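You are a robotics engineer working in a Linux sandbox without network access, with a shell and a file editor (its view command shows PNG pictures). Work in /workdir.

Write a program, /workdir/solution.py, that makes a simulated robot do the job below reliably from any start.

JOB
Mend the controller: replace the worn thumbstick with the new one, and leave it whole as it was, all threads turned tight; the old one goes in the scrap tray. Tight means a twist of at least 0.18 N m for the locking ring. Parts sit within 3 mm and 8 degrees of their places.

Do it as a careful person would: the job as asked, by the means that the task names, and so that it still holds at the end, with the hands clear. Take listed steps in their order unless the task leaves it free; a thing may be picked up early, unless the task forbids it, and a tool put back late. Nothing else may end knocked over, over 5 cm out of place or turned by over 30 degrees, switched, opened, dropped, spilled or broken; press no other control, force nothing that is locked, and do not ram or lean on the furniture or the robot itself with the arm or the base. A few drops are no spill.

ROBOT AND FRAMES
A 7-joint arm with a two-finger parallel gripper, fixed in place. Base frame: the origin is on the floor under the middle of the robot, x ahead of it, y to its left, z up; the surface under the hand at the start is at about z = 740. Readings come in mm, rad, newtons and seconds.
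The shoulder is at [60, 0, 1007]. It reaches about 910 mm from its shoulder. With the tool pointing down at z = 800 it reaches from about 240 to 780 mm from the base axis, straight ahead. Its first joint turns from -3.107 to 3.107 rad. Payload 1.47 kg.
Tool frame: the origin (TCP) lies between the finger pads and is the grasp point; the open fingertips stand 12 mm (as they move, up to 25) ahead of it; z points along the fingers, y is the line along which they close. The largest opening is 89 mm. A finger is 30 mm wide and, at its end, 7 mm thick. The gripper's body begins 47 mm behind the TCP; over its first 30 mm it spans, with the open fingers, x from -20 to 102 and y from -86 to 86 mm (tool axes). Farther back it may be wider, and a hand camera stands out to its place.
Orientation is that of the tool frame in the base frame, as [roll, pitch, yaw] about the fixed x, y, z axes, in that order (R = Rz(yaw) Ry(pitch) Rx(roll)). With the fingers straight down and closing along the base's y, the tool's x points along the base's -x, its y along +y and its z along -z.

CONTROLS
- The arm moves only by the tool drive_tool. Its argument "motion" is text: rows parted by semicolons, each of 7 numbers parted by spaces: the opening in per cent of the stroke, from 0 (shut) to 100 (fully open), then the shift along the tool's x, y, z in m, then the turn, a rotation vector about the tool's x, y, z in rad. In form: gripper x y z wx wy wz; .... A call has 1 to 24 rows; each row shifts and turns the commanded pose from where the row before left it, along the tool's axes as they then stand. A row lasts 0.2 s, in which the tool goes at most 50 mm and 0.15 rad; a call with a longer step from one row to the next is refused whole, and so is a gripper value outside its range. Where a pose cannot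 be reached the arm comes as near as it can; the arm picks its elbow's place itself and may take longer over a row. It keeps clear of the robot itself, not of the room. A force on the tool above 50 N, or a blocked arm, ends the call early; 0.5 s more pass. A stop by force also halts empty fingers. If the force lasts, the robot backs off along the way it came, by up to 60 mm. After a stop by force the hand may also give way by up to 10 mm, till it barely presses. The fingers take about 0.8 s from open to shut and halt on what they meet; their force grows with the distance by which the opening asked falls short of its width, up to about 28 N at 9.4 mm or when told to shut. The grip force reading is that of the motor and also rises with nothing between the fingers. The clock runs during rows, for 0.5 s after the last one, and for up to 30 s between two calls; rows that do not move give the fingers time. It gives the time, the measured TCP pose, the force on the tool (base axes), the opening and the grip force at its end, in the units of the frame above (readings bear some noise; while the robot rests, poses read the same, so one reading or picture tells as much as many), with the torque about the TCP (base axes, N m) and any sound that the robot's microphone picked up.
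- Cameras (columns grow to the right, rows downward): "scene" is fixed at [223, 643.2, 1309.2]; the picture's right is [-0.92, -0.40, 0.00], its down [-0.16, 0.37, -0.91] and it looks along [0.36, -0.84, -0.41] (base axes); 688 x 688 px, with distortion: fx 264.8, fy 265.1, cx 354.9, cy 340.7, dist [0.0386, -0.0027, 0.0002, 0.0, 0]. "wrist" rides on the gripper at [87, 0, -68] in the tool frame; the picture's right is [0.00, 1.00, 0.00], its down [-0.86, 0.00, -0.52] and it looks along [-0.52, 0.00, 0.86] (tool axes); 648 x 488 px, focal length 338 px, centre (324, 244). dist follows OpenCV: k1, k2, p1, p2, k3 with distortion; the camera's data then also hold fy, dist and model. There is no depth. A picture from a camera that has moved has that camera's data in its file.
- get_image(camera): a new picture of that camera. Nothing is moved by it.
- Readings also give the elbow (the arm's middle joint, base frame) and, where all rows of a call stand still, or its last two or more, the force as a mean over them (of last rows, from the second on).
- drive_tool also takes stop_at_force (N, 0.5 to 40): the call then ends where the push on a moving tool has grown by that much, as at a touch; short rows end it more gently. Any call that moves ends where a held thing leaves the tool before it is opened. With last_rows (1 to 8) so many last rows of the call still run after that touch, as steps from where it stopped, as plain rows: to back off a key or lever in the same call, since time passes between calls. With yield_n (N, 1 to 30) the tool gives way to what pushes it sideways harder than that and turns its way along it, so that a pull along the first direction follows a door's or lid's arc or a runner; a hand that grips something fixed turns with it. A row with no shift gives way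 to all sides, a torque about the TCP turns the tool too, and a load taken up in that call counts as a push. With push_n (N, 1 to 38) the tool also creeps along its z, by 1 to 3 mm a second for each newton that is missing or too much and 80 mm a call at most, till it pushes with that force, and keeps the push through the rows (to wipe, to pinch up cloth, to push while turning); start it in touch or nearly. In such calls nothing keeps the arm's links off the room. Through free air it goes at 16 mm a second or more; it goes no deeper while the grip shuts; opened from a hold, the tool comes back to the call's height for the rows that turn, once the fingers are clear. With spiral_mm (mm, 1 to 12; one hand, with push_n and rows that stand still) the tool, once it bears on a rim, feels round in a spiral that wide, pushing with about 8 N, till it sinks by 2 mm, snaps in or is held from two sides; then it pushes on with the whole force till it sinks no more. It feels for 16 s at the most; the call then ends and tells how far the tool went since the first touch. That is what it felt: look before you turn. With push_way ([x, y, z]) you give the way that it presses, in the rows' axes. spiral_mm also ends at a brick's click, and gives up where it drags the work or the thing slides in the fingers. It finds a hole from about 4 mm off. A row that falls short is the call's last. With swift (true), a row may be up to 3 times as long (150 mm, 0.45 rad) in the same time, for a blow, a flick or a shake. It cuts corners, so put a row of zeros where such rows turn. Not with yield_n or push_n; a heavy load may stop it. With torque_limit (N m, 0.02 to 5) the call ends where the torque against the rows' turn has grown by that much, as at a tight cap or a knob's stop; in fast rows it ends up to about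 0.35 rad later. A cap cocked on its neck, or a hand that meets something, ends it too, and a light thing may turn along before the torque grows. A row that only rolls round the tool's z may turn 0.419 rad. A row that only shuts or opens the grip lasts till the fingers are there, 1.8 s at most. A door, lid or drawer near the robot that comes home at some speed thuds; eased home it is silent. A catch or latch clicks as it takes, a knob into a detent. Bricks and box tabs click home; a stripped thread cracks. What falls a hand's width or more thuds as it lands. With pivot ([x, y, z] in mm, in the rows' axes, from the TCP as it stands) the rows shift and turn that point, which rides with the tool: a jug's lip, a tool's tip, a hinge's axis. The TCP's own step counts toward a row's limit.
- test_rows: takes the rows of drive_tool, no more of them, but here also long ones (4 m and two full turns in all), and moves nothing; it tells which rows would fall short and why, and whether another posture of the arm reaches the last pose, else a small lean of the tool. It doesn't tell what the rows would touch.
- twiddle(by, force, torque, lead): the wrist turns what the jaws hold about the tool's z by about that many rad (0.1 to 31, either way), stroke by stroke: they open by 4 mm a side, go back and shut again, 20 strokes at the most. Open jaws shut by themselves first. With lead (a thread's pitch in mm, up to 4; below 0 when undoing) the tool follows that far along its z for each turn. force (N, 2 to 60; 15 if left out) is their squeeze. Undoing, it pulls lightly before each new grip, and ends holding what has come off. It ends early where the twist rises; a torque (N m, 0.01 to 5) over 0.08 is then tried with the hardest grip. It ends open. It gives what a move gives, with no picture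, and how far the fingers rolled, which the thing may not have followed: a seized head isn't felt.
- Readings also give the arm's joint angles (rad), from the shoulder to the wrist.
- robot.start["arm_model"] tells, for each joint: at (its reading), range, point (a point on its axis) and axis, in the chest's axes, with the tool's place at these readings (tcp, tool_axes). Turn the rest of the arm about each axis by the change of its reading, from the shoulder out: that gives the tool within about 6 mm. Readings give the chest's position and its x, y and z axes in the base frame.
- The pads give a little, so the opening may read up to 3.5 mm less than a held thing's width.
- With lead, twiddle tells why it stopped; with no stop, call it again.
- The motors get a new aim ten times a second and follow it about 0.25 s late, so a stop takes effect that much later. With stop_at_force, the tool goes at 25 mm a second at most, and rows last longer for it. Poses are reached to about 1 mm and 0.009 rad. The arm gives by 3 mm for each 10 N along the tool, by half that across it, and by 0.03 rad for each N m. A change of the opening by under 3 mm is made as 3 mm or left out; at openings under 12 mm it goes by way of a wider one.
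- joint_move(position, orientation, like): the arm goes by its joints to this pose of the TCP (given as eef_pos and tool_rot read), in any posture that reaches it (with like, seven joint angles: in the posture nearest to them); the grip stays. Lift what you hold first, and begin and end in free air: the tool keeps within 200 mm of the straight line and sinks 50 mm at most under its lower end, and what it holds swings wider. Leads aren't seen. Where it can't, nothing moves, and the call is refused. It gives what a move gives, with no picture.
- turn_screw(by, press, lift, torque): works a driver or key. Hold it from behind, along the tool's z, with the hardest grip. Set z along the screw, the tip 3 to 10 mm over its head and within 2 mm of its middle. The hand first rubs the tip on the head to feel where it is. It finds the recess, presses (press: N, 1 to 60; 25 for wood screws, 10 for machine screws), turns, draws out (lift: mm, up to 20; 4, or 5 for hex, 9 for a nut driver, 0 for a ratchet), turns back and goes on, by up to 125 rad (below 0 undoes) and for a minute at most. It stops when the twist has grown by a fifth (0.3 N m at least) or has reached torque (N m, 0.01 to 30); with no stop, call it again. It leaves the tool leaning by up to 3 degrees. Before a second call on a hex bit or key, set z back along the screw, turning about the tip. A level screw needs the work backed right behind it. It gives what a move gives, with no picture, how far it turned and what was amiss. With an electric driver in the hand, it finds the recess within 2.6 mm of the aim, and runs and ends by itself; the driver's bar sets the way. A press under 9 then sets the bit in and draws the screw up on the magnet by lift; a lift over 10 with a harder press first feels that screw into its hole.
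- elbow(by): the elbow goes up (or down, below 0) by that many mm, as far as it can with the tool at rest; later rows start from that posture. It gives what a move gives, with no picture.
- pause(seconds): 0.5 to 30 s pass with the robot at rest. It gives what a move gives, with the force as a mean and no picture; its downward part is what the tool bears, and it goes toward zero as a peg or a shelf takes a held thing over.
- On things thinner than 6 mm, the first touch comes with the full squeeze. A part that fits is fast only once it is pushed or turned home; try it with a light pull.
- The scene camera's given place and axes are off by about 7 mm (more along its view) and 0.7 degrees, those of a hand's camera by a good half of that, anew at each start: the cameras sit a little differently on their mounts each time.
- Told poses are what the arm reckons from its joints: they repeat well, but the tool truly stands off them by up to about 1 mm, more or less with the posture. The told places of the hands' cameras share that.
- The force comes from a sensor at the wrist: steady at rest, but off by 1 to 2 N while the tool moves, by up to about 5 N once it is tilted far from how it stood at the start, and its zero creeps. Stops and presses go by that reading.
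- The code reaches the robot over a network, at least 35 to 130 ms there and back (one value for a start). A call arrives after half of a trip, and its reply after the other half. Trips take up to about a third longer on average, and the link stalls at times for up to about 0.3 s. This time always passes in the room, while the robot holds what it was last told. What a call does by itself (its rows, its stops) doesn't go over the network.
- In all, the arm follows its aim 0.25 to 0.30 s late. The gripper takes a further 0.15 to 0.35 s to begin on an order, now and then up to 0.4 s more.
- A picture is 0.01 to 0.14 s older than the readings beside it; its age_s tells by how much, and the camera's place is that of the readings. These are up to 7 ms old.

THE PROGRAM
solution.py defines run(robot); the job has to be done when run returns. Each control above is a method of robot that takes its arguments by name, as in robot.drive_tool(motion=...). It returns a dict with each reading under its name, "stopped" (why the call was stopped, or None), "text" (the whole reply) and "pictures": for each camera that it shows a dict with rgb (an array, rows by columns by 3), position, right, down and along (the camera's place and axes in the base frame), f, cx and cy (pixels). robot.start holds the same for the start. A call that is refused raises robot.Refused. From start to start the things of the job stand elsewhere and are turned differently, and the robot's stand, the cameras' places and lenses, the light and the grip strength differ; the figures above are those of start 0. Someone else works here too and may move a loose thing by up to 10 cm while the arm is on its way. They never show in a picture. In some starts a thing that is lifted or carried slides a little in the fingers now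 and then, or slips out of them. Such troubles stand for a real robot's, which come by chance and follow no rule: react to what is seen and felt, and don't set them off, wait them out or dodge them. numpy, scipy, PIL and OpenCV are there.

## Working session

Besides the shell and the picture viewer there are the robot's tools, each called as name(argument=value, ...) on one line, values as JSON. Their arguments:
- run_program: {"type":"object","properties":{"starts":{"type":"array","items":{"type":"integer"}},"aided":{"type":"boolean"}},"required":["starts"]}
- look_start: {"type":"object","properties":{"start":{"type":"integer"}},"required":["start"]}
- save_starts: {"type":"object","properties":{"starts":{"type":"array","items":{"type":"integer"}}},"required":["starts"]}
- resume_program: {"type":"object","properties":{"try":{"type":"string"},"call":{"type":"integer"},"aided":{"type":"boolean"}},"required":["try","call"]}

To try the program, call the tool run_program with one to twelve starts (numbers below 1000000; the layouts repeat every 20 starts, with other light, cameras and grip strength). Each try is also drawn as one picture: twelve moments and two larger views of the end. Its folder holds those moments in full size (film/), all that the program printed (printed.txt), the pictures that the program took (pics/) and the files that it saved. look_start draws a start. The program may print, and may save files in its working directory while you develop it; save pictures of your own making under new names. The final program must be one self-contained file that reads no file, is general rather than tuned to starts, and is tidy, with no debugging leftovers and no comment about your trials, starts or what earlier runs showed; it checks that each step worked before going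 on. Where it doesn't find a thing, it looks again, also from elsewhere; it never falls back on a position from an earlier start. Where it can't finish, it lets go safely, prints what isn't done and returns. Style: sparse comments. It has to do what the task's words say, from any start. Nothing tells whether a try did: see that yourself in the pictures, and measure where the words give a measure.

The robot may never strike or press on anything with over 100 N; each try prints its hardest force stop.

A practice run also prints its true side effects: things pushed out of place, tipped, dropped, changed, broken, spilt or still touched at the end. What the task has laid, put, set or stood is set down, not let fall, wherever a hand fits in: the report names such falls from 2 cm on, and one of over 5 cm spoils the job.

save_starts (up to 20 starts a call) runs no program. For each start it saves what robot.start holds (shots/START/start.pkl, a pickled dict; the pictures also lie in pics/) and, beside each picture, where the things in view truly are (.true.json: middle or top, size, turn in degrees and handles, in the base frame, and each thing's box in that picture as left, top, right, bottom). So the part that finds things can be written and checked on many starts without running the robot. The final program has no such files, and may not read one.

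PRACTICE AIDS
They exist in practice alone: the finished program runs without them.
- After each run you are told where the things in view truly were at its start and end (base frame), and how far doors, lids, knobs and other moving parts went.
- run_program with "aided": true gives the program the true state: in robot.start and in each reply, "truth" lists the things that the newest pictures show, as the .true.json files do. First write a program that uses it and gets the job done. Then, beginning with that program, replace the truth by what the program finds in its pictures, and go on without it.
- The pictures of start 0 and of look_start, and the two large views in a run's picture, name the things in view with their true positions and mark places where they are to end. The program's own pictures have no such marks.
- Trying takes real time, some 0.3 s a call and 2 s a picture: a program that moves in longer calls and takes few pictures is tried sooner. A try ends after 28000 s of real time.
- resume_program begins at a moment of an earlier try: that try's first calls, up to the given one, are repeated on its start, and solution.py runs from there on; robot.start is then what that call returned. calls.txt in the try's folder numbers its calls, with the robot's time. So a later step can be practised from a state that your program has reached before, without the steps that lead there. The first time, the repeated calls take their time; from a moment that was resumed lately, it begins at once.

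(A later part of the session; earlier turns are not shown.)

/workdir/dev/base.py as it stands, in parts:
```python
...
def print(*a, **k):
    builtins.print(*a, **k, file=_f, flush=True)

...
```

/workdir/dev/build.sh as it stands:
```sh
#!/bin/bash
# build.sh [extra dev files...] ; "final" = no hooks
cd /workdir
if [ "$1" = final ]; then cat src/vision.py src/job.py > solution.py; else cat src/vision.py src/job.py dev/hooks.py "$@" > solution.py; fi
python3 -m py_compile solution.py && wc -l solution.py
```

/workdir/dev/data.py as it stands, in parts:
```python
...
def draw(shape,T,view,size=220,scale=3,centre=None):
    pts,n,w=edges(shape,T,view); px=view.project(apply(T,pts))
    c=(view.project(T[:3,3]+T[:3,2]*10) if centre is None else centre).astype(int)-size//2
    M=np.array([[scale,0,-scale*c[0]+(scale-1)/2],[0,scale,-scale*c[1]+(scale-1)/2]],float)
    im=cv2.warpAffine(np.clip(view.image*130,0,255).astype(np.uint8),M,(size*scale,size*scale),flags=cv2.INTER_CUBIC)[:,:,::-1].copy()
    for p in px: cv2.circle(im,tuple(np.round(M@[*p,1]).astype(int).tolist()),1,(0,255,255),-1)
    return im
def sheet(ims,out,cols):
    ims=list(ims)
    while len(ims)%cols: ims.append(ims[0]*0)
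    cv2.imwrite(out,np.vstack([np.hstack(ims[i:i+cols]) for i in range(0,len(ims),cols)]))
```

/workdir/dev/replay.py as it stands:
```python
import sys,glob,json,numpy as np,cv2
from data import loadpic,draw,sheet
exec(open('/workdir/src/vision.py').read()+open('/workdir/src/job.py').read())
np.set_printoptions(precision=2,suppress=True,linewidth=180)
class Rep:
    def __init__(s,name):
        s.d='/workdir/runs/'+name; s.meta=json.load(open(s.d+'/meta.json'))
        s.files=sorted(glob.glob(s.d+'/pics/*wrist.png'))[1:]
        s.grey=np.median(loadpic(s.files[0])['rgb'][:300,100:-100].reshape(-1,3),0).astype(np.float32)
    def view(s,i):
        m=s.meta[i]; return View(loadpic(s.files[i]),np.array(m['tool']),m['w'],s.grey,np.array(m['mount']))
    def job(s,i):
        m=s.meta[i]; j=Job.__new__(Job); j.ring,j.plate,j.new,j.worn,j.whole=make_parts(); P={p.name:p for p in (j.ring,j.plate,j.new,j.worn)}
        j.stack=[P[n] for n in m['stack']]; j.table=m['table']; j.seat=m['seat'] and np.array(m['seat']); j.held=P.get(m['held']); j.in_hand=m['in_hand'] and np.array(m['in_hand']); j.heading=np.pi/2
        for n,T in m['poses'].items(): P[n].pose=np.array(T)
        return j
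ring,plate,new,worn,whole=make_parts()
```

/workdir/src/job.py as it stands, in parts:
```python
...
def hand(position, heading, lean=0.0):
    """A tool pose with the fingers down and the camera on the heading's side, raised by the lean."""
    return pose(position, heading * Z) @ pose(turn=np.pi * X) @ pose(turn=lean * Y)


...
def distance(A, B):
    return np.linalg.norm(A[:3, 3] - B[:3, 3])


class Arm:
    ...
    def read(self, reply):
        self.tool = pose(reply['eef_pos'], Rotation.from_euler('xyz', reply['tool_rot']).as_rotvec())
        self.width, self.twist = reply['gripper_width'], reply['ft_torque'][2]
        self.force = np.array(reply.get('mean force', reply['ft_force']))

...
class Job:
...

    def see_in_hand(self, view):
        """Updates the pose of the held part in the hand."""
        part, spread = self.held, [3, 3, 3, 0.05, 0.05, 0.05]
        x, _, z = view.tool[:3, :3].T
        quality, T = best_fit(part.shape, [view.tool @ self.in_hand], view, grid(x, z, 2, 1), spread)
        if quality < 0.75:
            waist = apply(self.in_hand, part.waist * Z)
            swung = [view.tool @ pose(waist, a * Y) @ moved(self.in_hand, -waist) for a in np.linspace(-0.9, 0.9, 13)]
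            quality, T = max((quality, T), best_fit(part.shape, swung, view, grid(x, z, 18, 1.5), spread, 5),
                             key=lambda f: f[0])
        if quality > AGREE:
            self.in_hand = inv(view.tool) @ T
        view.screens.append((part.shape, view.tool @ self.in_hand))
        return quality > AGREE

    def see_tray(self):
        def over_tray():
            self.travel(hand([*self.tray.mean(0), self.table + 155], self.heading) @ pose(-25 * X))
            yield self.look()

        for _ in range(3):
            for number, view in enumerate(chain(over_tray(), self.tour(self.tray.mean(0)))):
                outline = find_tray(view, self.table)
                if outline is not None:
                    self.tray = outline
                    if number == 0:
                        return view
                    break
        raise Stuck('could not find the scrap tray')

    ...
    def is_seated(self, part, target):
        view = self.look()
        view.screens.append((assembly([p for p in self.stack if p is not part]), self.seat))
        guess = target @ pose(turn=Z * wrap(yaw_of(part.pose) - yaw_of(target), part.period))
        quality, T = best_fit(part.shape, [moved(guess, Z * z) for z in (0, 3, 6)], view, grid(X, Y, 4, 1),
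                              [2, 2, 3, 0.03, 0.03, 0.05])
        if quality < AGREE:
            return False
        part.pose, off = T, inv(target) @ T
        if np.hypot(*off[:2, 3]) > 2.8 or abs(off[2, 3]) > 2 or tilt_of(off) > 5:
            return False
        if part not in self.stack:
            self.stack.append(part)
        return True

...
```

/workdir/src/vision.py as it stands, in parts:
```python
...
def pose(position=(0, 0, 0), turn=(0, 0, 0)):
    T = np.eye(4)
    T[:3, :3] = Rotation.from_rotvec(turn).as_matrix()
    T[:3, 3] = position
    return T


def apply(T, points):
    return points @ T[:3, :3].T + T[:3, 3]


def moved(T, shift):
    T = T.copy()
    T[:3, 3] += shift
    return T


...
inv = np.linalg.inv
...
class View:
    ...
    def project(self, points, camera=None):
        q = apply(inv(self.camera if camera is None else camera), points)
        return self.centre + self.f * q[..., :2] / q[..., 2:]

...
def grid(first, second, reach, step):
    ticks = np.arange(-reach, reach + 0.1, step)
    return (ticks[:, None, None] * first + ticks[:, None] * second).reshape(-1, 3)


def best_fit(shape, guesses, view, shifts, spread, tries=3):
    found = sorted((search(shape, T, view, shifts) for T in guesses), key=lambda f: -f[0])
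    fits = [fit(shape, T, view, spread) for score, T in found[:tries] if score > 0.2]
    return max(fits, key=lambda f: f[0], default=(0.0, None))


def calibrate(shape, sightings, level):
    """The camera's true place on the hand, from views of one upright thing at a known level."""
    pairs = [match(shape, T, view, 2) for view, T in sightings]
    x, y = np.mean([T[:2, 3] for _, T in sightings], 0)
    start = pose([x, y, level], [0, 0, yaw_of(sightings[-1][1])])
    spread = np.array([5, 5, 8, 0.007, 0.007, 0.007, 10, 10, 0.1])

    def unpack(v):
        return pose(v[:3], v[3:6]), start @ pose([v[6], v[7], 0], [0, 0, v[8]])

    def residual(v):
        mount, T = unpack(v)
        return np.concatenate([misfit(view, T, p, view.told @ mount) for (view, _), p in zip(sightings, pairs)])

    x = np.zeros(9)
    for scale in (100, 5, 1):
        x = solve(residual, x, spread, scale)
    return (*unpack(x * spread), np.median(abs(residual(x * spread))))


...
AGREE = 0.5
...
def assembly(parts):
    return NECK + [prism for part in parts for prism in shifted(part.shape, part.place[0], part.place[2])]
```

View /workdir/tmp/a.png

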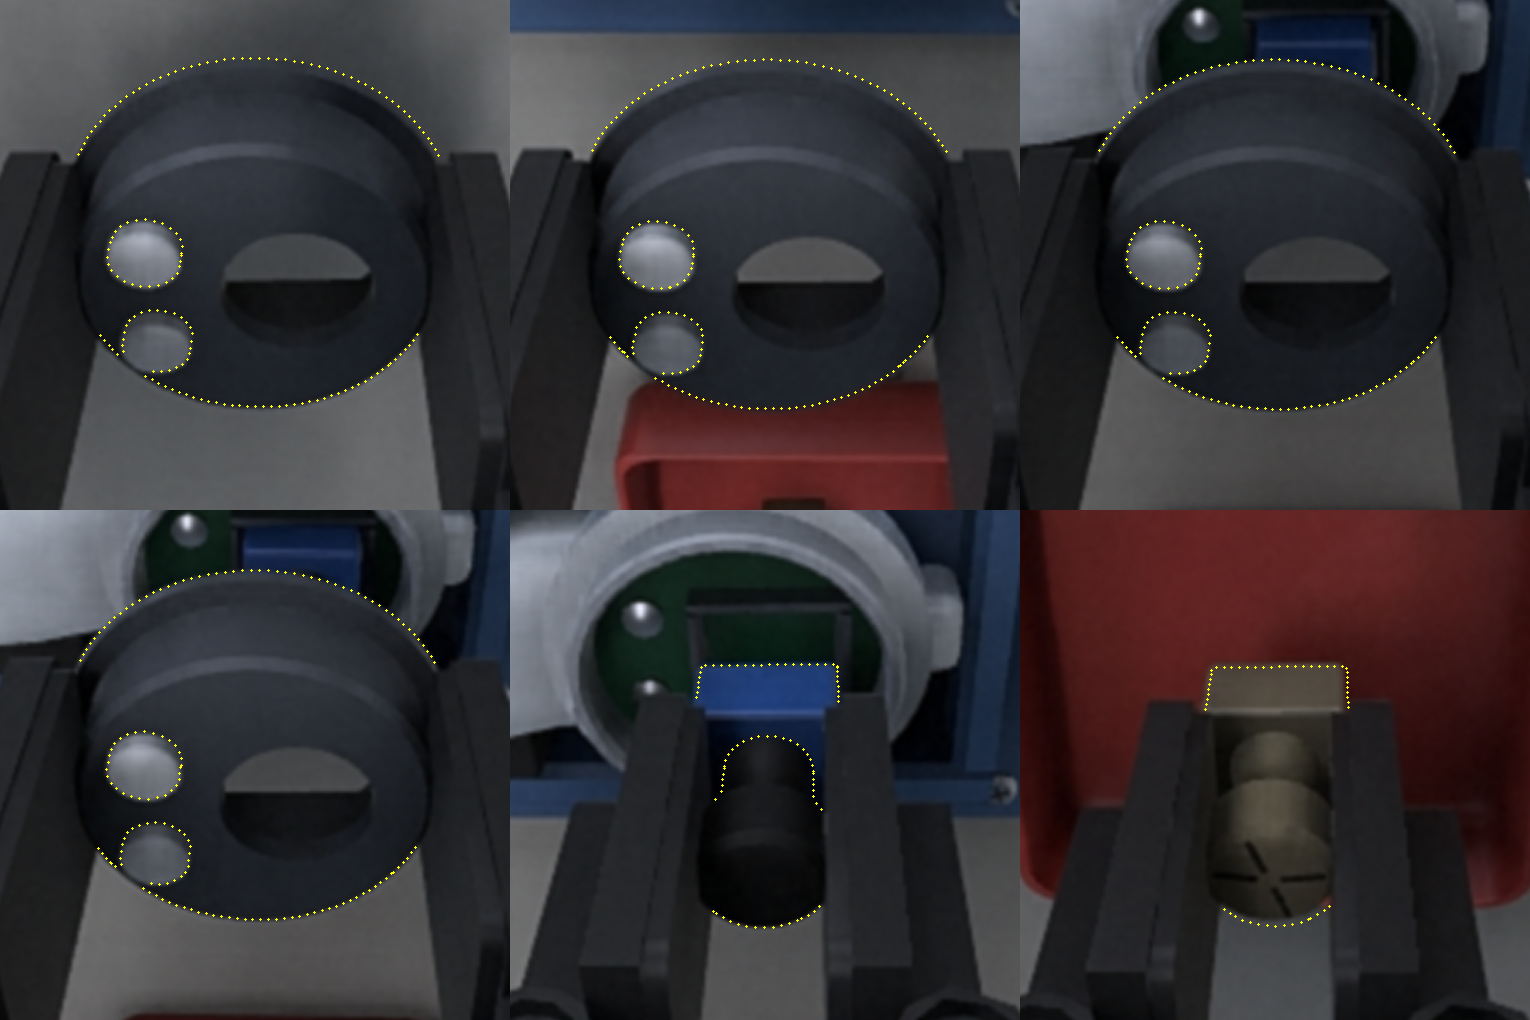

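```bash
cd /workdir && python3 - <<'E'
s=open('src/job.py').read()
old=s[s.index("    def see_in_hand(self, view):"):s.index("    def see_tray(self):")]
new='''    def see_in_hand(self, view):
        """Updates the pose of the held part in the hand."""
        part, spread, before = self.held, [3, 3, 3, 0.05, 0.05, 0.05], view.tool @ self.in_hand
        x, _, z = view.tool[:3, :3].T
        quality, T = best_fit(part.shape, [before], view, grid(x, z, 2, 1), spread)
        if quality < 0.75:
            waist = apply(self.in_hand, part.waist * Z)
            swung = [view.tool @ pose(waist, a * Y) @ moved(self.in_hand, -waist) for a in np.linspace(-0.9, 0.9, 13)]
            quality, T = max((quality, T), best_fit(part.shape, swung, view, grid(x, z, 18, 1.5), spread, 5),
                             key=lambda f: f[0])
        if quality > AGREE:
            self.in_hand = inv(view.tool) @ keep_depth(T, before, view, Z * part.height / 2)
        view.screens.append((part.shape, view.tool @ self.in_hand))
        return quality > AGREE

'''
s=s.replace(old,new)
s=s.replace("if np.hypot(*off[:2, 3]) > 2.8 or","if np.hypot(*off[:2, 3]) > 4.5 or")
open('src/job.py','w').write(s)
v=open('src/vision.py').read()
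v=v.replace('''def calibrate(shape, sightings, level):''','''def keep_depth(T, before, view, point):
    """One picture tells little along the line of sight: a pose that has hardly moved keeps its distance."""
    sight = apply(before, point) - view.camera[:3, 3]
    shift = apply(T, point) - apply(before, point)
    along = sight * (shift @ sight) / (sight @ sight)
    return moved(T, -along) if np.linalg.norm(along) < 5 and np.linalg.norm(shift - along) < 3 else T


def calibrate(shape, sightings, level):''')
open('src/vision.py','w').write(v)
E
cat > dev/sum.sh <<'E'
#!/bin/bash
# sum.sh PREFIX : short summary of the logs of a batch
for d in /workdir/runs/$1_start*; do
  echo "== $(basename $d) $(grep -o 't[0-9]* ' $d/log.txt | tail -1) pics $(grep -c ' pic ' $d/log.txt) picks $(grep -c '^PICK' $d/log.txt) wiggles $(grep -c push_n $d/log.txt) hunts $(grep -c '^HUNT' $d/log.txt) | $(tail -n 3 $d/printed.txt | cut -c1-150 | tr '\n' ' ')"
  grep -nE '^!!|False|Traceback|Error|>>' $d/log.txt | grep -v 'see_in_hand False' | cut -c1-170 | head -${2:-6}
done
E
chmod +x dev/sum.sh; dev/build.sh
```

```text
1105 solution.py
```

run_program(starts=[1,4,12,17,19,9,25,2,3,6,7,8], aided=true)

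```text
start 1: the program ran to its end; ended at 268 s after 165 calls; force stops 0; side effects: none; picture: runs/020_start1/film.png
truly, at the start (base frame, mm): new thumbstick middle [687.0, 368.0, 759.0], turned -49.0 degrees; face plate middle [675.0, 200.0, 784.0], turned -90.0 degrees; locking ring middle [675.0, 200.0, 777.0], turned -90.0 degrees; worn thumbstick middle [680.0, 200.0, 785.0], turned -90.0 degrees; scrap tray top [675.0, -20.0, 744.0], turned -90.0 degrees; controller body middle [637.0, 200.0, 763.0], turned -90.0 degrees; spares tray middle [687.0, 368.0, 746.0], turned -55.0 degrees
truly, at the end (base frame, mm): new thumbstick middle [680.0, 201.0, 785.0], turned -90.0 degrees; face plate middle [553.0, 336.0, 749.0], turned -92.0 degrees; locking ring middle [551.0, 78.0, 746.0], turned -41.0 degrees; worn thumbstick middle [676.0, -22.0, 759.0], turned -90.0 degrees; scrap tray top [675.0, -20.0, 744.0], turned -90.0 degrees; controller body middle [637.0, 200.0, 763.0], turned -89.0 degrees; spares tray middle [687.0, 368.0, 746.0], turned -55.0 degrees
Stopped: the controller does not look as expected. Not done: put the face plate back; screw the locking ring tight; check the scrap tray.

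start 4: the program ran to its end; ended at 401 s after 231 calls; force stops 0; side effects: none; picture: runs/020_start4/film.png
truly, at the start (base frame, mm): new thumbstick middle [715.0, 323.0, 759.0], turned -81.0 degrees; face plate middle [675.0, 150.0, 784.0], turned -90.0 degrees; locking ring middle [675.0, 150.0, 777.0], turned -90.0 degrees; worn thumbstick middle [680.0, 150.0, 785.0], turned -90.0 degrees; scrap tray top [675.0, -70.0, 744.0], turned -90.0 degrees
truly, at the end (base frame, mm): new thumbstick middle [679.0, 149.0, 785.0], turned -92.0 degrees; face plate middle [675.0, 150.0, 784.0], turned -93.0 degrees; locking ring middle [675.0, 149.0, 777.0], turned -51.0 degrees; worn thumbstick middle [675.0, -71.0, 759.0], turned -90.0 degrees; scrap tray top [675.0, -70.0, 744.0], turned -90.0 degrees; scrap tray middle [675.0, -70.0, 752.0], turned -90.0 degrees; controller body middle [637.0, 151.0, 763.0], turned -92.0 degrees
The controller is mended.

start 12: the program ran to its end; ended at 396 s after 230 calls; force stops 0; side effects: none; picture: runs/020_start12/film.png
truly, at the start (base frame, mm): new thumbstick middle [733.0, 445.0, 759.0], turned -55.0 degrees; face plate middle [675.0, 200.0, 784.0], turned -90.0 degrees; locking ring middle [675.0, 200.0, 777.0], turned -90.0 degrees; worn thumbstick middle [680.0, 200.0, 785.0], turned -90.0 degrees; scrap tray top [675.0, -20.0, 744.0], turned -90.0 degrees; controller body middle [637.0, 200.0, 763.0], turned -90.0 degrees; scrap tray middle [675.0, -20.0, 752.0], turned -90.0 degrees
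truly, at the end (base frame, mm): new thumbstick middle [679.0, 199.0, 785.0], turned -92.0 degrees; face plate middle [674.0, 199.0, 784.0], turned -92.0 degrees; locking ring middle [674.0, 199.0, 777.0], turned -49.0 degrees; worn thumbstick middle [675.0, -1.0, 759.0], turned -87.0 degrees; scrap tray top [675.0, -20.0, 744.0], turned -90.0 degrees; scrap tray middle [675.0, -20.0, 752.0], turned -90.0 degrees; controller body middle [636.0, 201.0, 763.0], turned -92.0 degrees
The controller is mended.

start 17: the program ran to its end; ended at 412 s after 231 calls; force stops 0; side effects: none; picture: runs/020_start17/film.png
truly, at the start (base frame, mm): new thumbstick middle [632.0, 429.0, 759.0], turned -51.0 degrees; face plate middle [625.0, 200.0, 784.0], turned -90.0 degrees; locking ring middle [625.0, 200.0, 777.0], turned -90.0 degrees; worn thumbstick middle [630.0, 200.0, 785.0], turned -90.0 degrees; scrap tray top [625.0, -20.0, 744.0], turned -90.0 degrees; controller body middle [587.0, 200.0, 763.0], turned -90.0 degrees; spares tray middle [632.0, 429.0, 746.0], turned -57.0 degrees
truly, at the end (base frame, mm): new thumbstick middle [630.0, 199.0, 785.0], turned -93.0 degrees; face plate middle [626.0, 199.0, 784.0], turned -93.0 degrees; locking ring middle [625.0, 199.0, 777.0], turned -51.0 degrees; worn thumbstick middle [638.0, -13.0, 759.0], turned -149.0 degrees; scrap tray top [626.0, -20.0, 744.0], turned -90.0 degrees; scrap tray middle [626.0, -20.0, 752.0], turned -90.0 degrees; controller body middle [587.0, 200.0, 763.0], turned -92.0 degrees; leaflet middle [796.0, 90.0, 873.0], turned -90.0 degrees
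The controller is mended.

start 19: the program ran to its end; ended at 281 s after 165 calls; force stops 0; side effects: none; picture: runs/020_start19/film.png
truly, at the start (base frame, mm): new thumbstick middle [676.0, 446.0, 759.0], turned -104.0 degrees; face plate middle [725.0, 200.0, 784.0], turned -90.0 degrees; locking ring middle [725.0, 200.0, 777.0], turned -90.0 degrees; worn thumbstick middle [730.0, 200.0, 785.0], turned -90.0 degrees; scrap tray top [725.0, -20.0, 744.0], turned -90.0 degrees
truly, at the end (base frame, mm): new thumbstick middle [730.0, 202.0, 785.0], turned -88.0 degrees; face plate middle [568.0, 318.0, 749.0], turned -87.0 degrees; locking ring middle [626.0, 62.0, 746.0], turned -40.0 degrees; worn thumbstick middle [739.0, -10.0, 759.0], turned -141.0 degrees; scrap tray top [725.0, -20.0, 744.0], turned -90.0 degrees; controller body middle [687.0, 200.0, 763.0], turned -88.0 degrees; spares tray middle [676.0, 446.0, 746.0], turned -110.0 degrees
Stopped: the controller does not look as expected. Not done: put the face plate back; screw the locking ring tight; check the scrap tray.

start 9: the program ran to its end; ended at 375 s after 222 calls; force stops 0; side effects: none; picture: runs/020_start9/film.png
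truly, at the start (base frame, mm): new thumbstick middle [569.0, 348.0, 759.0], turned -57.0 degrees; face plate middle [625.0, 100.0, 784.0], turned -90.0 degrees; locking ring middle [625.0, 100.0, 777.0], turned -90.0 degrees; worn thumbstick middle [630.0, 100.0, 785.0], turned -90.0 degrees; scrap tray top [625.0, -120.0, 744.0], turned -90.0 degrees; controller body middle [587.0, 100.0, 763.0], turned -90.0 degrees
truly, at the end (base frame, mm): new thumbstick middle [631.0, 99.0, 785.0], turned -92.0 degrees; face plate middle [625.0, 99.0, 784.0], turned -92.0 degrees; locking ring middle [625.0, 99.0, 777.0], turned -48.0 degrees; worn thumbstick middle [640.0, -112.0, 759.0], turned -148.0 degrees; scrap tray top [625.0, -120.0, 744.0], turned -90.0 degrees; scrap tray middle [625.0, -120.0, 752.0], turned -90.0 degrees; controller body middle [587.0, 101.0, 763.0], turned -92.0 degrees; leaflet middle [796.0, 77.0, 873.0], turned -93.0 degrees
The controller is mended.

start 25: the program ran to its end; ended at 427 s after 236 calls; force stops 0; side effects: none; picture: runs/020_start25/film.png
truly, at the start (base frame, mm): new thumbstick middle [601.0, 295.0, 759.0], turned -51.0 degrees; face plate middle [675.0, 150.0, 784.0], turned -90.0 degrees; locking ring middle [675.0, 150.0, 777.0], turned -90.0 degrees; worn thumbstick middle [680.0, 150.0, 785.0], turned -90.0 degrees; scrap tray top [675.0, -70.0, 744.0], turned -90.0 degrees; spares tray middle [601.0, 295.0, 746.0], turned -57.0 degrees; controller body middle [637.0, 150.0, 763.0], turned -90.0 degrees
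truly, at the end (base frame, mm): new thumbstick middle [679.0, 149.0, 785.0], turned -2.0 degrees; face plate middle [675.0, 149.0, 784.0], turned -92.0 degrees; locking ring middle [675.0, 149.0, 777.0], turned -51.0 degrees; worn thumbstick middle [685.0, -62.0, 759.0], turned -137.0 degrees; scrap tray top [675.0, -70.0, 744.0], turned -90.0 degrees; scrap tray middle [675.0, -70.0, 752.0], turned -90.0 degrees; controller body middle [637.0, 151.0, 763.0], turned -92.0 degrees
The controller is mended.

start 2: the program ran to its end; ended at 422 s after 250 calls; force stops 0; side effects: none; picture: runs/020_start2/film.png
truly, at the start (base frame, mm): new thumbstick middle [614.0, 376.0, 759.0], turned -75.0 degrees; face plate middle [725.0, 200.0, 784.0], turned -90.0 degrees; locking ring middle [725.0, 200.0, 777.0], turned -90.0 degrees; worn thumbstick middle [730.0, 200.0, 785.0], turned -90.0 degrees; scrap tray top [725.0, -20.0, 744.0], turned -90.0 degrees; spares tray middle [614.0, 376.0, 746.0], turned -81.0 degrees; controller body middle [687.0, 200.0, 763.0], turned -90.0 degrees
truly, at the end (base frame, mm): new thumbstick middle [730.0, 200.0, 785.0], turned -92.0 degrees; face plate middle [725.0, 200.0, 784.0], turned -91.0 degrees; locking ring middle [725.0, 200.0, 777.0], turned -47.0 degrees; worn thumbstick middle [724.0, -8.0, 759.0], turned -89.0 degrees; scrap tray top [725.0, -20.0, 744.0], turned -90.0 degrees; scrap tray middle [725.0, -20.0, 752.0], turned -90.0 degrees; controller body middle [687.0, 201.0, 763.0], turned -92.0 degrees
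The controller is mended.

start 3: the program ran to its end; ended at 373 s after 203 calls; force stops 0; side effects: none; picture: runs/020_start3/film.png
truly, at the start (base frame, mm): new thumbstick middle [561.0, 423.0, 759.0], turned -117.0 degrees; face plate middle [625.0, 200.0, 784.0], turned -90.0 degrees; locking ring middle [625.0, 200.0, 777.0], turned -90.0 degrees; worn thumbstick middle [630.0, 200.0, 785.0], turned -90.0 degrees; scrap tray top [625.0, -20.0, 744.0], turned -90.0 degrees; controller body middle [587.0, 200.0, 763.0], turned -90.0 degrees; spares tray middle [561.0, 423.0, 746.0], turned -123.0 degrees; scrap tray middle [625.0, -20.0, 752.0], turned -90.0 degrees; leaflet middle [815.0, 169.0, 873.0], turned -92.0 degrees
truly, at the end (base frame, mm): new thumbstick middle [631.0, 200.0, 785.0], turned -92.0 degrees; face plate middle [626.0, 200.0, 784.0], turned -91.0 degrees; locking ring middle [625.0, 200.0, 777.0], turned -50.0 degrees; worn thumbstick middle [636.0, -12.0, 759.0], turned -142.0 degrees; scrap tray top [625.0, -20.0, 744.0], turned -90.0 degrees; scrap tray middle [625.0, -20.0, 752.0], turned -90.0 degrees; controller body middle [588.0, 201.0, 763.0], turned -92.0 degrees; leaflet middle [815.0, 169.0, 873.0], turned -92.0 degrees
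The controller is mended.

start 6: the program ran to its end; ended at 385 s after 220 calls; force stops 0; side effects: none; picture: runs/020_start6/film.png
truly, at the start (base frame, mm): new thumbstick middle [606.0, 436.0, 759.0], turned -118.0 degrees; face plate middle [625.0, 200.0, 784.0], turned -90.0 degrees; locking ring middle [625.0, 200.0, 777.0], turned -90.0 degrees; worn thumbstick middle [630.0, 200.0, 785.0], turned -90.0 degrees; scrap tray top [625.0, -20.0, 744.0], turned -90.0 degrees; controller body middle [587.0, 200.0, 763.0], turned -90.0 degrees
truly, at the end (base frame, mm): new thumbstick middle [630.0, 200.0, 785.0], turned -93.0 degrees; face plate middle [625.0, 200.0, 784.0], turned -93.0 degrees; locking ring middle [625.0, 199.0, 777.0], turned -50.0 degrees; worn thumbstick middle [633.0, -20.0, 759.0], turned -179.0 degrees; scrap tray top [625.0, -20.0, 744.0], turned -90.0 degrees; scrap tray middle [625.0, -20.0, 752.0], turned -90.0 degrees; controller body middle [587.0, 201.0, 763.0], turned -92.0 degrees
The controller is mended.

start 7: the program ran to its end; ended at 373 s after 204 calls; force stops 0; side effects: none; picture: runs/020_start7/film.png
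truly, at the start (base frame, mm): new thumbstick middle [653.0, 380.0, 759.0], turned -124.0 degrees; face plate middle [725.0, 150.0, 784.0], turned -90.0 degrees; locking ring middle [725.0, 150.0, 777.0], turned -90.0 degrees; worn thumbstick middle [730.0, 150.0, 785.0], turned -90.0 degrees; scrap tray top [725.0, -70.0, 744.0], turned -90.0 degrees
truly, at the end (base frame, mm): new thumbstick middle [731.0, 150.0, 785.0], turned -92.0 degrees; face plate middle [725.0, 150.0, 784.0], turned -91.0 degrees; locking ring middle [726.0, 149.0, 777.0], turned -43.0 degrees; worn thumbstick middle [739.0, -65.0, 759.0], turned -152.0 degrees; scrap tray top [726.0, -70.0, 744.0], turned -90.0 degrees; scrap tray middle [726.0, -70.0, 752.0], turned -90.0 degrees; controller body middle [688.0, 151.0, 763.0], turned -92.0 degrees
The controller is mended.

start 8: the program ran to its end; ended at 196 s after 104 calls; force stops 0; side effects: none; picture: runs/020_start8/film.png
truly, at the start (base frame, mm): new thumbstick middle [606.0, 402.0, 759.0], turned -110.0 degrees; face plate middle [625.0, 200.0, 784.0], turned -90.0 degrees; locking ring middle [625.0, 200.0, 777.0], turned -90.0 degrees; worn thumbstick middle [630.0, 200.0, 785.0], turned -90.0 degrees; scrap tray top [625.0, -20.0, 744.0], turned -90.0 degrees; scrap tray middle [625.0, -20.0, 752.0], turned -90.0 degrees
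truly, at the end (base frame, mm): new thumbstick middle [606.0, 402.0, 759.0], turned -110.0 degrees; face plate middle [515.0, 76.0, 749.0], turned -87.0 degrees; locking ring middle [495.0, 336.0, 746.0], turned -40.0 degrees; worn thumbstick middle [420.0, 201.0, 755.0], turned -88.0 degrees; scrap tray top [625.0, -20.0, 744.0], turned -90.0 degrees; controller body middle [586.0, 199.0, 763.0], turned -89.0 degrees; spares tray middle [606.0, 402.0, 746.0], turned -116.0 degrees; leaflet middle [793.0, 269.0, 873.0], turned -96.0 degrees; scrap tray middle [625.0, -20.0, 752.0], turned -90.0 degrees
Stopped: felt no support under the worn thumbstick. Not done: scrap the worn thumbstick; fit the new thumbstick; put the face plate back; screw the locking ring tight; check the scrap tray.
```

```bash
cd /workdir && dev/sum.sh 020; echo; sed -n '/^PICK worn/,$p' runs/020_start8/log.txt | cut -c1-200
```

```text
== 020_start1 t268  pics 33 picks 5 wiggles 0 hunts 0 | Stopped: the controller does not look as expected. Not done: put the face plate back; screw the locking ring tight; check the scrap tray. 
159: = insert False
206:  see_controller False [0.49] ('[675.7 199.4 771.1] y-0.5 t0.0', [637.0, 200.0, 763.0], -89.0)
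207:!! insert face plate Stuck the controller does not look as expected
== 020_start12 t396  pics 39 picks 6 wiggles 2 hunts 0 | The controller is mended. 
149: = insert False
== 020_start17 t412  pics 41 picks 6 wiggles 2 hunts 1 | The controller is mended. 
127:  see new thumbstick False [0.21] ('[634.5 420.6 737.2] y37.0 t1.1', 'ERR [ 2.2 -8.3 -7.2] yaw -2.0 tilt 1.1/0')
158: = insert False
== 020_start19 t281  pics 34 picks 5 wiggles 1 hunts 1 | Stopped: the controller does not look as expected. Not done: put the face plate back; screw the locking ring tight; check the scrap tray. 
127:  see new thumbstick False [0.38] ('[684.6 445.6 738.9] y-10.8 t0.2', 'ERR [ 8.6 -0.4 -5.5] yaw 3.2 tilt 0.2/0')
158: = insert False
206:  see_controller False [0.49] ('[724.4 200.7 770.2] y1.8 t0.0', [687.0, 200.0, 763.0], -88.0)
207:!! insert face plate Stuck the controller does not look as expected
== 020_start2 t422  pics 43 picks 6 wiggles 3 hunts 0 | The controller is mended. 
242: = insert False
== 020_start25 t427  pics 41 picks 7 wiggles 1 hunts 0 | The controller is mended. 
136:   #106 t200 [669.7, 137.1, 854.3] [-3.138, 0.002, 1.665] e [-9.7 22.9 -0. ] F [-0.4, -0.1, -0.3] T [0.03, -0.06, -0.01] w 0.0 STOP stopped in row 7: the held thing l
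137:!! insert new thumbstick Dropped 
168: = insert False
== 020_start3 t373  pics 34 picks 5 wiggles 1 hunts 0 | The controller is mended. 
== 020_start4 t401  pics 39 picks 6 wiggles 3 hunts 0 | The controller is mended. 
148: = insert False
== 020_start6 t384  pics 38 picks 5 wiggles 1 hunts 0 | The controller is mended. 
== 020_start7 t373  pics 34 picks 5 wiggles 1 hunts 0 | The controller is mended. 
== 020_start8 t196  pics 18 picks 2 wiggles 0 hunts 0 | Stopped: felt no support under the worn thumbstick. Not done: scrap the worn thumbstick; fit the new thumbstick; put the face plate back; screw the lo 
117:!! scrap worn thumbstick Stuck felt no support under the worn thumbstick
== 020_start9 t375  pics 39 picks 6 wiggles 0 hunts 0 | The controller is mended. 
152: = insert False

PICK worn thumbstick
   #76 t157 [515.2, 75.3, 852.0] [-3.14, 0.015, 1.595] e [-1.3 -0.1  0. ] F [-0.2, -0.1, -0.3] T [0.01, -0.03, 0.0] w 31.5 
   #77 t158 [628.7, 197.5, 860.1] [3.14, 0.002, 1.578] e [-0.5 -0.4  1.1] F [0.1, 0.2, 0.4] T [-0.04, 0.0, -0.01] w 31.5 
   #78 pic 12
  see_controller True [0.79] ('[623.9 198.2 770. ] y1.0 t0.0', [586.0, 199.0, 763.0], -89.0)
  see worn thumbstick True [0.79] ('[628.9 198.3 770.4] y1.0 t0.0', 'ERR [-0.1 -1.7  0. ] yaw -0.0 tilt 0.0/0')
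   #79 t159 [627.7, 198.1, 841.8] [3.138, 0.0, 1.579] e [-1.2 -0.2  0.8] F [0.1, 0.1, 0.1] T [-0.02, 0.01, 0.0] w 31.5 
   #80 t162 [629.2, 198.1, 818.5] [3.14, 0.002, 1.579] e [ 0.3 -0.2 -0.5] F [-0.2, 0.0, 0.0] T [0.0, -0.01, 0.0] w 31.5 stop_at_force=5 
   #81 t164 [629.3, 198.9, 809.0] [-3.138, -0.005, 1.58] e [0.4 0.6 0. ] F [0.0, 0.0, 0.0] T [-0.01, 0.0, 0.01] w 31.5 stop_at_force=5 
   #82 pic 13
  see_controller True [0.86] ('[623.9 197.8 770. ] y1.3 t0.0', [586.0, 199.0, 763.0], -89.0)
  see worn thumbstick True [0.86] ('[628.9 197.9 770.4] y1.3 t0.0', 'ERR [-0.1 -2.1  0. ] yaw 0.3 tilt 0.0/0')
   #83 t165 [629.4, 198.8, 809.4] [-3.138, -0.005, 1.58] e [0.5 0.5 0.4] F [-0.13, -0.11, 0.17] T [-0.01, 0.0, 0.0] w 15.6 
SCRAP worn thumbstick
   #84 t166 [629.3, 198.4, 852.4] [-3.138, -0.007, 1.579] e [0.4 0.1 0.4] F [0.0, 0.0, -0.2] T [-0.01, 0.01, 0.0] w 15.6 
   #85 t168 [619.4, -31.0, 894.5] [-3.138, -0.007, 1.579] e [-0.8 -0.  -0.5] F [-0.1, 0.3, -0.2] T [-0.05, -0.02, 0.0] w 15.6 
   #86 pic 14
   #87 t170 [624.5, -20.7, 851.3] [-3.14, -0.007, 1.579] e [ 0.   0.4 -0.7] F [0.0, 0.1, 0.0] T [-0.02, 0.0, 0.0] w 15.6 
   #88 t171 [623.6, -20.6, 817.2] [-3.138, -0.007, 1.579] e [-0.9  0.5 -0.8] F [0.0, 0.2, 0.2] T [-0.03, 0.01, 0.0] w 15.6 
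   #89 pic 15
  see_in_hand True [0.0, 1.0] (array([-15.1,   0.2,  16. ]), array([44.4,  1.3]), 'ERR [ -0.4 -23.5 -12.1] yaw -1.6 tilt 50.5/1')
   #90 t172 [623.4, -0.6, 817.2] [-3.138, -0.007, 1.595] e [-0.6  0.  -1.2] F [-0.1, 0.1, -0.4] T [-0.02, 0.0, 0.0] w 15.6 
   #91 t177 [624.4, -0.9, 783.7] [3.14, 0.0, 1.593] e [ 0.4 -0.2  3.3] F [-0.1, -0.1, 2.0] T [0.02, 0.02, 0.01] w 15.6 stop_at_force=3.5 
   #92 t178 [624.5, -0.9, 783.6] [3.142, 0.0, 1.593] e [ 0.5 -0.2  3.2] F [-0.9, 0.0, 3.9] T [0.0, 0.06, 0.01] w 15.6 stop_at_force=3.5 
!! scrap worn thumbstick Stuck felt no support under the worn thumbstick
WITHDRAW
PARK worn thumbstick
   #93 t179 [623.5, -0.8, 852.4] [3.142, 0.0, 1.593] e [-0.5 -0.1  0.4] F [-0.1, -0.2, -0.2] T [0.01, 0.0, 0.0] w 15.6 
   #94 t182 [418.7, 219.4, 851.3] [3.14, 0.002, 1.593] e [-0.3  0.1 -0.7] F [-0.1, -0.3, -0.3] T [0.03, 0.01, 0.0] w 15.6 
   #95 t183 [419.0, 220.0, 826.4] [3.14, 0.002, 1.593] e [ 0.   0.7 -1. ] F [0.0, -0.3, -0.4] T [0.04, 0.01, 0.01] w 15.6 
   #96 pic 16
  see_in_hand True [0.55, 1.0] (array([-2.7, -0.9,  1.8]), array([-1.7, -0.4]), 'ERR [-0.7 -2.4 -1.4] yaw -0.0 tilt 1.7/1')
   #97 t184 [421.0, 201.0, 801.5] [3.138, 0.038, 1.579] e [ 0.7 -0.2 -0.8] F [0.0, 0.0, -0.2] T [0.0, 0.0, 0.0] w 15.6 
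   #98 t188 [420.5, 201.6, 779.8] [-3.14, 0.031, 1.581] e [ 0.2  0.5 15.4] F [-0.1, 0.0, 0.4] T [-0.02, 0.01, 0.0] w 15.6 stop_at_force=3.5 STOP stopped in row 17: touch
   #99 t190 [420.5, 201.6, 779.8] [-3.14, 0.031, 1.581] e [0. 0. 0.] F [-0.04, 0.01, -0.03] T [-0.01, -0.01, 0.0] w 30.0 
   #100 t192 [420.2, 202.7, 829.8] [3.141, 0.029, 1.581] e [-0.4 -0.5  0. ] F [0.0, -0.1, -0.5] T [0.01, 0.0, 0.0] w 30.0 
   #101 pic 17
  see worn thumbstick True [0.99] ('[419.9 199.5 739.7] y1.8 t0.5', 'ERR [-0.  -1.6 -0.7] yaw -0.2 tilt 0.5/0')
 = park True
   #102 t193 [420.2, 202.7, 829.8] [-3.14, 0.029, 1.581] e [-0.4 -0.5  0. ] F [0.01, -0.03, -0.37] T [0.0, 0.02, 0.0] w 44.1 
   #103 t194 [419.7, 202.5, 851.9] [3.141, 0.029, 1.581] e [-0.9 -0.6 -0.1] F [0.1, 0.1, -0.2] T [-0.03, 0.02, -0.01] w 44.1 
   #104 t196 [451.5, 219.9, 1029.9] [3.14, -0.002, 1.996] e [-0.7 -0.8 -0.1] F [0.1, -0.1, -0.2] T [0.02, 0.02, 0.01] w 44.1 
cpu 12
```

```bash
cd /workdir && sed -n '/^SCRAP worn/,/^PICK new/p' runs/020_start7/log.txt | cut -c1-200; for s in 1 19; do echo; grep -E 'see_controller|is_seated|!!' runs/020_start$s/log.txt | cut -c1-200; grep -B6 '!! insert' runs/020_start$s/log.txt | grep pic; done
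```

```text
SCRAP worn thumbstick
   #84 t165 [727.8, 149.7, 851.0] [-3.141, 0.002, 1.574] e [-1.2 -0.5 -1.2] F [-0.5, -0.5, -0.5] T [0.07, -0.08, 0.01] w 15.5 
   #85 t168 [720.3, -83.8, 895.3] [3.14, 0.002, 1.574] e [-0.6  0.2  0.1] F [-0.5, -0.4, 0.2] T [0.05, -0.08, 0.01] w 15.5 
   #86 pic 14
   #87 t169 [724.6, -72.9, 853.3] [3.138, 0.002, 1.574] e [ 0.1 -0.3  1.1] F [-0.2, -0.7, 0.9] T [0.1, -0.06, 0.01] w 15.5 
   #88 t170 [724.2, -72.7, 817.6] [3.138, 0.002, 1.574] e [-0.3 -0.2  0.3] F [-0.6, -0.3, 0.2] T [0.03, -0.11, 0.0] w 15.5 
   #89 pic 15
  see_in_hand True [0.0, 0.57] (array([ 4.5, -0.2, -2.5]), array([31.6,  0. ]), 'ERR [-0.9 -2.   3.9] yaw 0.7 tilt 33.6/2')
   #90 t173 [716.5, -78.0, 798.1] [3.138, -0.586, 0.593] e [-0.2 -0.7  0.1] F [-1.1, -1.3, -0.2] T [0.14, -0.14, 0.1] w 15.5 
   #91 t177 [716.9, -77.3, 781.2] [3.138, -0.586, 0.597] e [ 0.2  0.  21.2] F [-1.0, -1.2, -0.1] T [0.14, -0.16, 0.1] w 15.5 stop_at_force=3.5 STOP stopped in row 15: touch
   #92 t178 [716.9, -77.3, 781.1] [3.137, -0.586, 0.597] e [ 0.   0.  -0.1] F [-1.06, -1.24, -0.46] T [0.14, -0.18, 0.1] w 30.0 
   #93 t179 [693.0, -92.8, 822.6] [-3.138, -0.579, 0.592] e [-0.9 -0.1 -0.3] F [-1.2, -1.2, -0.8] T [0.15, -0.19, 0.09] w 30.0 
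   #94 t181 [693.7, -92.9, 851.9] [-3.138, -0.579, 0.593] e [-0.2 -0.2 -0.2] F [-1.0, -1.3, -0.6] T [0.15, -0.16, 0.1] w 88.5 
   #95 t184 [725.1, -97.5, 895.0] [-3.138, 0.002, 1.569] e [ 0.1 -0.5 -0.2] F [-0.5, -0.5, -0.1] T [0.07, -0.08, 0.01] w 88.5 
   #96 pic 16
  is_scrapped True [] [725. -72.]
 = scrap True
PICK new thumbstick

  see_controller True [0.77] ('[675.6 199.2 771.1] y0.4 t0.0', [637.0, 199.0, 763.0], -90.0)
  see_controller True [0.77] ('[675.5 199.  771.1] y0.5 t0.0', [637.0, 199.0, 763.0], -90.0)
  see_controller True [0.54] ('[675.9 198.7 771.1] y-0.6 t0.0', [637.0, 199.0, 763.0], -90.0)
  see_controller True [0.54] ('[675.6 199.2 771.1] y-0.6 t0.0', [637.0, 199.0, 763.0], -90.0)
  see_controller True [0.62] ('[675.7 199.4 771.1] y-0.5 t0.0', [637.0, 199.0, 763.0], -90.0)
  is_seated new thumbstick True [0.86] ('[ 0.5  0.4 -0.7] y0.7 t0.7', 'ERR [ 1.  -1.2  0.4] yaw 0.2 tilt 0.7/0')
  see_controller False [0.49] ('[675.7 199.4 771.1] y-0.5 t0.0', [637.0, 200.0, 763.0], -89.0)
!! insert face plate Stuck the controller does not look as expected
   #154 pic 30

  see_controller True [0.82] ('[724.5 200.1 770.2] y2.9 t0.0', [687.0, 199.0, 763.0], -88.0)
  see_controller True [0.88] ('[724.6 200.4 770.2] y3.3 t0.0', [687.0, 199.0, 763.0], -88.0)
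  see_controller True [0.75] ('[724.8 200.4 770.2] y1.9 t0.0', [687.0, 199.0, 763.0], -88.0)
  see_controller True [0.76] ('[724.8 200.8 770.2] y2.2 t0.0', [687.0, 199.0, 763.0], -88.0)
  see_controller True [0.7] ('[724.4 200.7 770.2] y1.8 t0.0', [686.0, 199.0, 763.0], -88.0)
  is_seated new thumbstick True [0.95] ('[0.6 1.1 1.1] y1.1 t1.0', 'ERR [0.2 0.1 1.3] yaw 0.9 tilt 1.0/0')
  see_controller False [0.49] ('[724.4 200.7 770.2] y1.8 t0.0', [687.0, 200.0, 763.0], -88.0)
!! insert face plate Stuck the controller does not look as expected
   #154 pic 31
```

```bash
cd /workdir && for d in runs/020_start*; do echo "== $d $(grep -E 'touch_table|calibrate' $d/log.txt | sed 's/array//g' | cut -c1-170 | tr '\n' ' ')"; awk '/^INSERT/{n=$2} /see_in_hand/{h=$0} /see_controller/{c=$0} /push_n/{print n, "| prev:", substr(p,match(p,/ e \[/),22), "| wig", substr($0,match($0,/ e \[/),45), "|", substr(h,match(h,/ERR/),24), "|", substr(c,match(c,/\(/),70)} {p=$0}' $d/log.txt; done
```

```text
== runs/020_start1   touch_table  [] 741.0999999999999   calibrate  [0.99, 0.95, 0.91, 0.94] ('[675.8 200.  771.1] y0.4 t0.0', ([-2.65,  1.48, -8.97]), 'ERR [ 0.8 -0.   1.1] yaw 0.4 tilt 0.0/0') 
== runs/020_start12   touch_table  [] 740.5   calibrate  [1.0, 0.93, 0.97, 0.98] ('[674.9 200.6 770.5] y0.3 t0.0', ([  0.9 ,   6.58, -10.87]), 'ERR [-0.1  0.6  0.5] yaw 0.3 tilt 0.0/0') 
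locking | prev:  e [0.3 0.4 9.8] F [-0 | wig  e [-0.2 -0.9 -0.9] F [-1.2, 0.4, 4.3] T [-0. | ERR [-0.4  1.2  0.7] yaw | ('[674.3 200.9 770.5] y1.0 t0.0', [637.0, 200.0, 763.0], -89.0)
locking | prev:  e [ 0.1 -0.9  8.9] F  | wig  e [ 0.4  1.  -5.7] F [-0.2, 0.9, 3.5] T [0.0 | ERR [-0.4  0.9  1.1] yaw | ('[674.3 200.9 770.5] y1.0 t0.0', [637.0, 200.0, 763.0], -89.0)
== runs/020_start17   touch_table  [] 740.3   calibrate  [0.98, 0.94, 0.92, 0.96] ('[625.5 200.3 770.3] y0.5 t0.0', ([ 4.18, -0.48, -8.46]), 'ERR [0.5 0.3 0.3] yaw 0.5 tilt 0.0/0') 
new | prev:  e [0.3 0.2 6.2] F [-0 | wig  e [ 0.5  0.  -3.6] F [-0.4, -0.4, 4.3] T [-0 | ERR [ 1.9 -1.3  0.1] yaw | ('[625.6 199.7 770.3] y0.5 t0.0', [587.0, 199.0, 763.0], -89.0)
locking | prev:  e [-0.2 -0.4  9.8] F  | wig  e [ 1.1  0.3 -6.7] F [-0.4, -0.5, 4.7] T [-0 | ERR [ 2.1 -0.7  0.5] yaw | ('[626.5 200.7 770.3] y0.8 t0.0', [587.0, 200.0, 763.0], -89.0)
== runs/020_start19   touch_table  [] 740.1999999999999   calibrate  [0.98, 0.95, 0.96, 0.97] ('[725.1 200.  770.2] y0.3 t0.0', ([-0.62, -3.07,  1.66]), 'ERR [0.1 0.  0.2] yaw 0.3 tilt 0.0/0') 
new | prev:  e [-0.2  0.8  6.5] F  | wig  e [ 0.1 -0.5 -4.8] F [-0.1, -1.2, 3.8] T [-0 | ERR [ 0.2 -1.  -0.5] yaw | ('[724.4 200.7 770.2] y1.8 t0.0', [686.0, 199.0, 763.0], -88.0)
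== runs/020_start2   touch_table  [] 739.9   calibrate  [0.99, 0.96, 0.97, 0.96] ('[724.8 200.4 769.9] y-0.6 t0.0', ([-1.45, -2.59, -9.41]), 'ERR [-0.2  0.4 -0.1] yaw -0.6 tilt 0.0/0') 
new | prev:  e [-0.2  1.2  6.6] F  | wig  e [ 0.3 -0.2 -0.1] F [-1.4, -1.0, 4.3] T [0. | ERR [ 0.2 -1.2 -1.8] yaw | ('[725.2 200.  769.9] y0.7 t0.0', [687.0, 199.0, 763.0], -89.0)
locking | prev:  e [ 0.8 -0.4 10. ] F  | wig  e [0.  0.4 0. ] F [-1.1, -1.1, 3.6] T [0.06, | ERR [-0.5  0.8  0.3] yaw | ('[726.  201.8 769.9] y1.5 t0.0', [688.0, 200.0, 763.0], -89.0)
locking | prev:  e [ 0.  -0.4  9.9] F  | wig  e [-0.2  0.1 -1.5] F [-0.8, -0.7, 3.5] T [0. | ERR [-0.5  0.2 -0.1] yaw | ('[726.  201.8 769.9] y1.5 t0.0', [688.0, 200.0, 763.0], -89.0)
== runs/020_start25   touch_table  [] 740.3   calibrate  [1.0, 0.94, 0.97, 0.97] ('[674.7 150.  770.3] y0.1 t0.0', ([-1.83, -1.19,  0.49]), 'ERR [-0.3  0.   0.3] yaw 0.1 tilt 0.0/0') 
new | prev:  e [ 0.1 -0.3  5.2] F  | wig  e [ 0.4 -0.3 -3.8] F [-0.1, 0.1, 4.1] T [-0. | ERR [ 0.2 -0.9 -1. ] yaw | ('[673.7 149.2 770.3] y0.2 t0.0', [636.0, 149.0, 763.0], -90.0)
== runs/020_start3   touch_table  [] 740.1999999999999   calibrate  [0.99, 0.96, 0.95, 0.97] ('[625.1 200.1 770.2] y-0.1 t0.0', ([-0.08, -3.  ,  2.16]), 'ERR [0.1 0.1 0.2] yaw -0.1 tilt 0.0/0') 
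new | prev:  e [ 0.4 -0.4  5.3] F  | wig  e [ 0.6  1.  -3.7] F [0.2, 0.5, 3.6] T [0.0, | ERR [-0.2 -1.  -0.9] yaw | ('[624.7 199.7 770.2] y0.2 t0.0', [587.0, 199.0, 763.0], -89.0)
== runs/020_start4   touch_table  [] 739.6999999999999   calibrate  [0.99, 0.94, 0.93, 0.97] ('[674.3 149.4 769.7] y0.4 t0.0', ([-1.64,  0.22, -0.97]), 'ERR [-0.7 -0.6 -0.3] yaw 0.4 tilt 0.0/0') 
new | prev:  e [-0.5  0.   6.8] F  | wig  e [1.2 0.8 0.1] F [-0.5, 0.0, 3.7] T [0.06,  | ERR [-1.1 -1.9 -1. ] yaw | ('[673.6 149.6 769.7] y0.2 t0.0', [636.0, 150.0, 763.0], -90.0)
new | prev:  e [-0.8  0.5  7.2] F  | wig  e [ 1.  -0.1 -5.2] F [-1.1, -1.3, 4.4] T [0. | ERR [-0.9 -2.2 -0.9] yaw | ('[673.6 149.6 769.7] y0.2 t0.0', [636.0, 150.0, 763.0], -90.0)
locking | prev:  e [ 0.4  0.5 10. ] F  | wig  e [ 0.2 -0.4 -5.9] F [1.1, -1.6, 2.1] T [0.0 | ERR [-0.6 -0.6  0.1] yaw | ('[674.  152.  769.7] y1.7 t0.0', [637.0, 151.0, 763.0], -89.0)
== runs/020_start6   touch_table  [] 739.8   calibrate  [0.99, 0.94, 0.96, 0.95] ('[624.6 200.2 769.8] y0.8 t0.0', ([-3.58,  1.47, -1.65]), 'ERR [-0.4  0.2 -0.2] yaw 0.8 tilt 0.0/0') 
locking | prev:  e [ 0.5 -0.4  9.9] F  | wig  e [ 0.1  0.5 -1.2] F [-1.5, -1.0, 4.0] T [0. | ERR [-0.3  0.5  0.4] yaw | ('[624.3 201.7 769.8] y2.0 t0.0', [586.0, 200.0, 763.0], -88.0)
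== runs/020_start7   touch_table  [] 740.1999999999999   calibrate  [0.99, 0.94, 0.98, 0.97] ('[724.9 150.1 770.2] y0.7 t0.0', ([-2.32, -1.31, -6.89]), 'ERR [-0.1  0.1  0.2] yaw 0.7 tilt 0.0/0') 
new | prev:  e [0.8 0.7 6.1] F [-0 | wig  e [-0.1 -0.5 -4.8] F [-1.4, -1.2, 3.1] T [0. | ERR [ 0.  -1.4 -1.1] yaw | ('[723.7 150.4 770.2] y1.4 t0.0', [686.0, 149.0, 763.0], -89.0)
== runs/020_start8   touch_table  [] 740.0   calibrate  [0.99, 0.95, 0.99, 0.98] ('[624.8 198.5 770. ] y0.3 t0.0', ([-3.34,  3.33, -2.77]), 'ERR [-0.2 -1.5  0. ] yaw 0.3 tilt 0.0/0') 
== runs/020_start9   touch_table  [] 740.4   calibrate  [1.0, 0.94, 0.95, 0.96] ('[624.9 100.  770.4] y0.2 t0.0', ([2.25, 4.46, 3.07]), 'ERR [-0.1 -0.   0.4] yaw 0.2 tilt 0.0/0') 
```

```bash
cd /workdir/dev && export OMP_NUM_THREADS=1 OPENBLAS_NUM_THREADS=1 && cat > t5.py <<'E'
from replay import *
ims=[]
for n,i in (('1',30),('19',31),('1',12),('8',13),('12',13),('4',12)):
    R=Rep('020_start'+n); v=R.view(i); j=R.job(i)
    if j.held: j.see_in_hand(v)
    sh=assembly(j.stack); q,T=best_fit(sh,[j.seat],v,grid(X,Y,4,1),[2,2,0.1,0.001,0.001,0.03]); print(n,i,q,T[:3,3])
    ims.append(draw(sh,T,v,size=150,scale=3,centre=v.project(T[:3,3]+[0,0,8])))
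sheet(ims,'../tmp/a.png',3)
E
python3 t5.py
```

```text
1 30 0.4902439024390244 [675.73 200.09 771.12]
19 31 0.4913151364764268 [724.91 201.09 770.25]
1 12 0.536741214057508 [675.91 198.71 771.12]
8 13 0.8642857142857143 [623.91 197.82 770.02]
12 13 0.7383512544802867 [674.77 201.16 770.47]
4 12 0.6261980830670927 [674.37 148.85 769.69]
```

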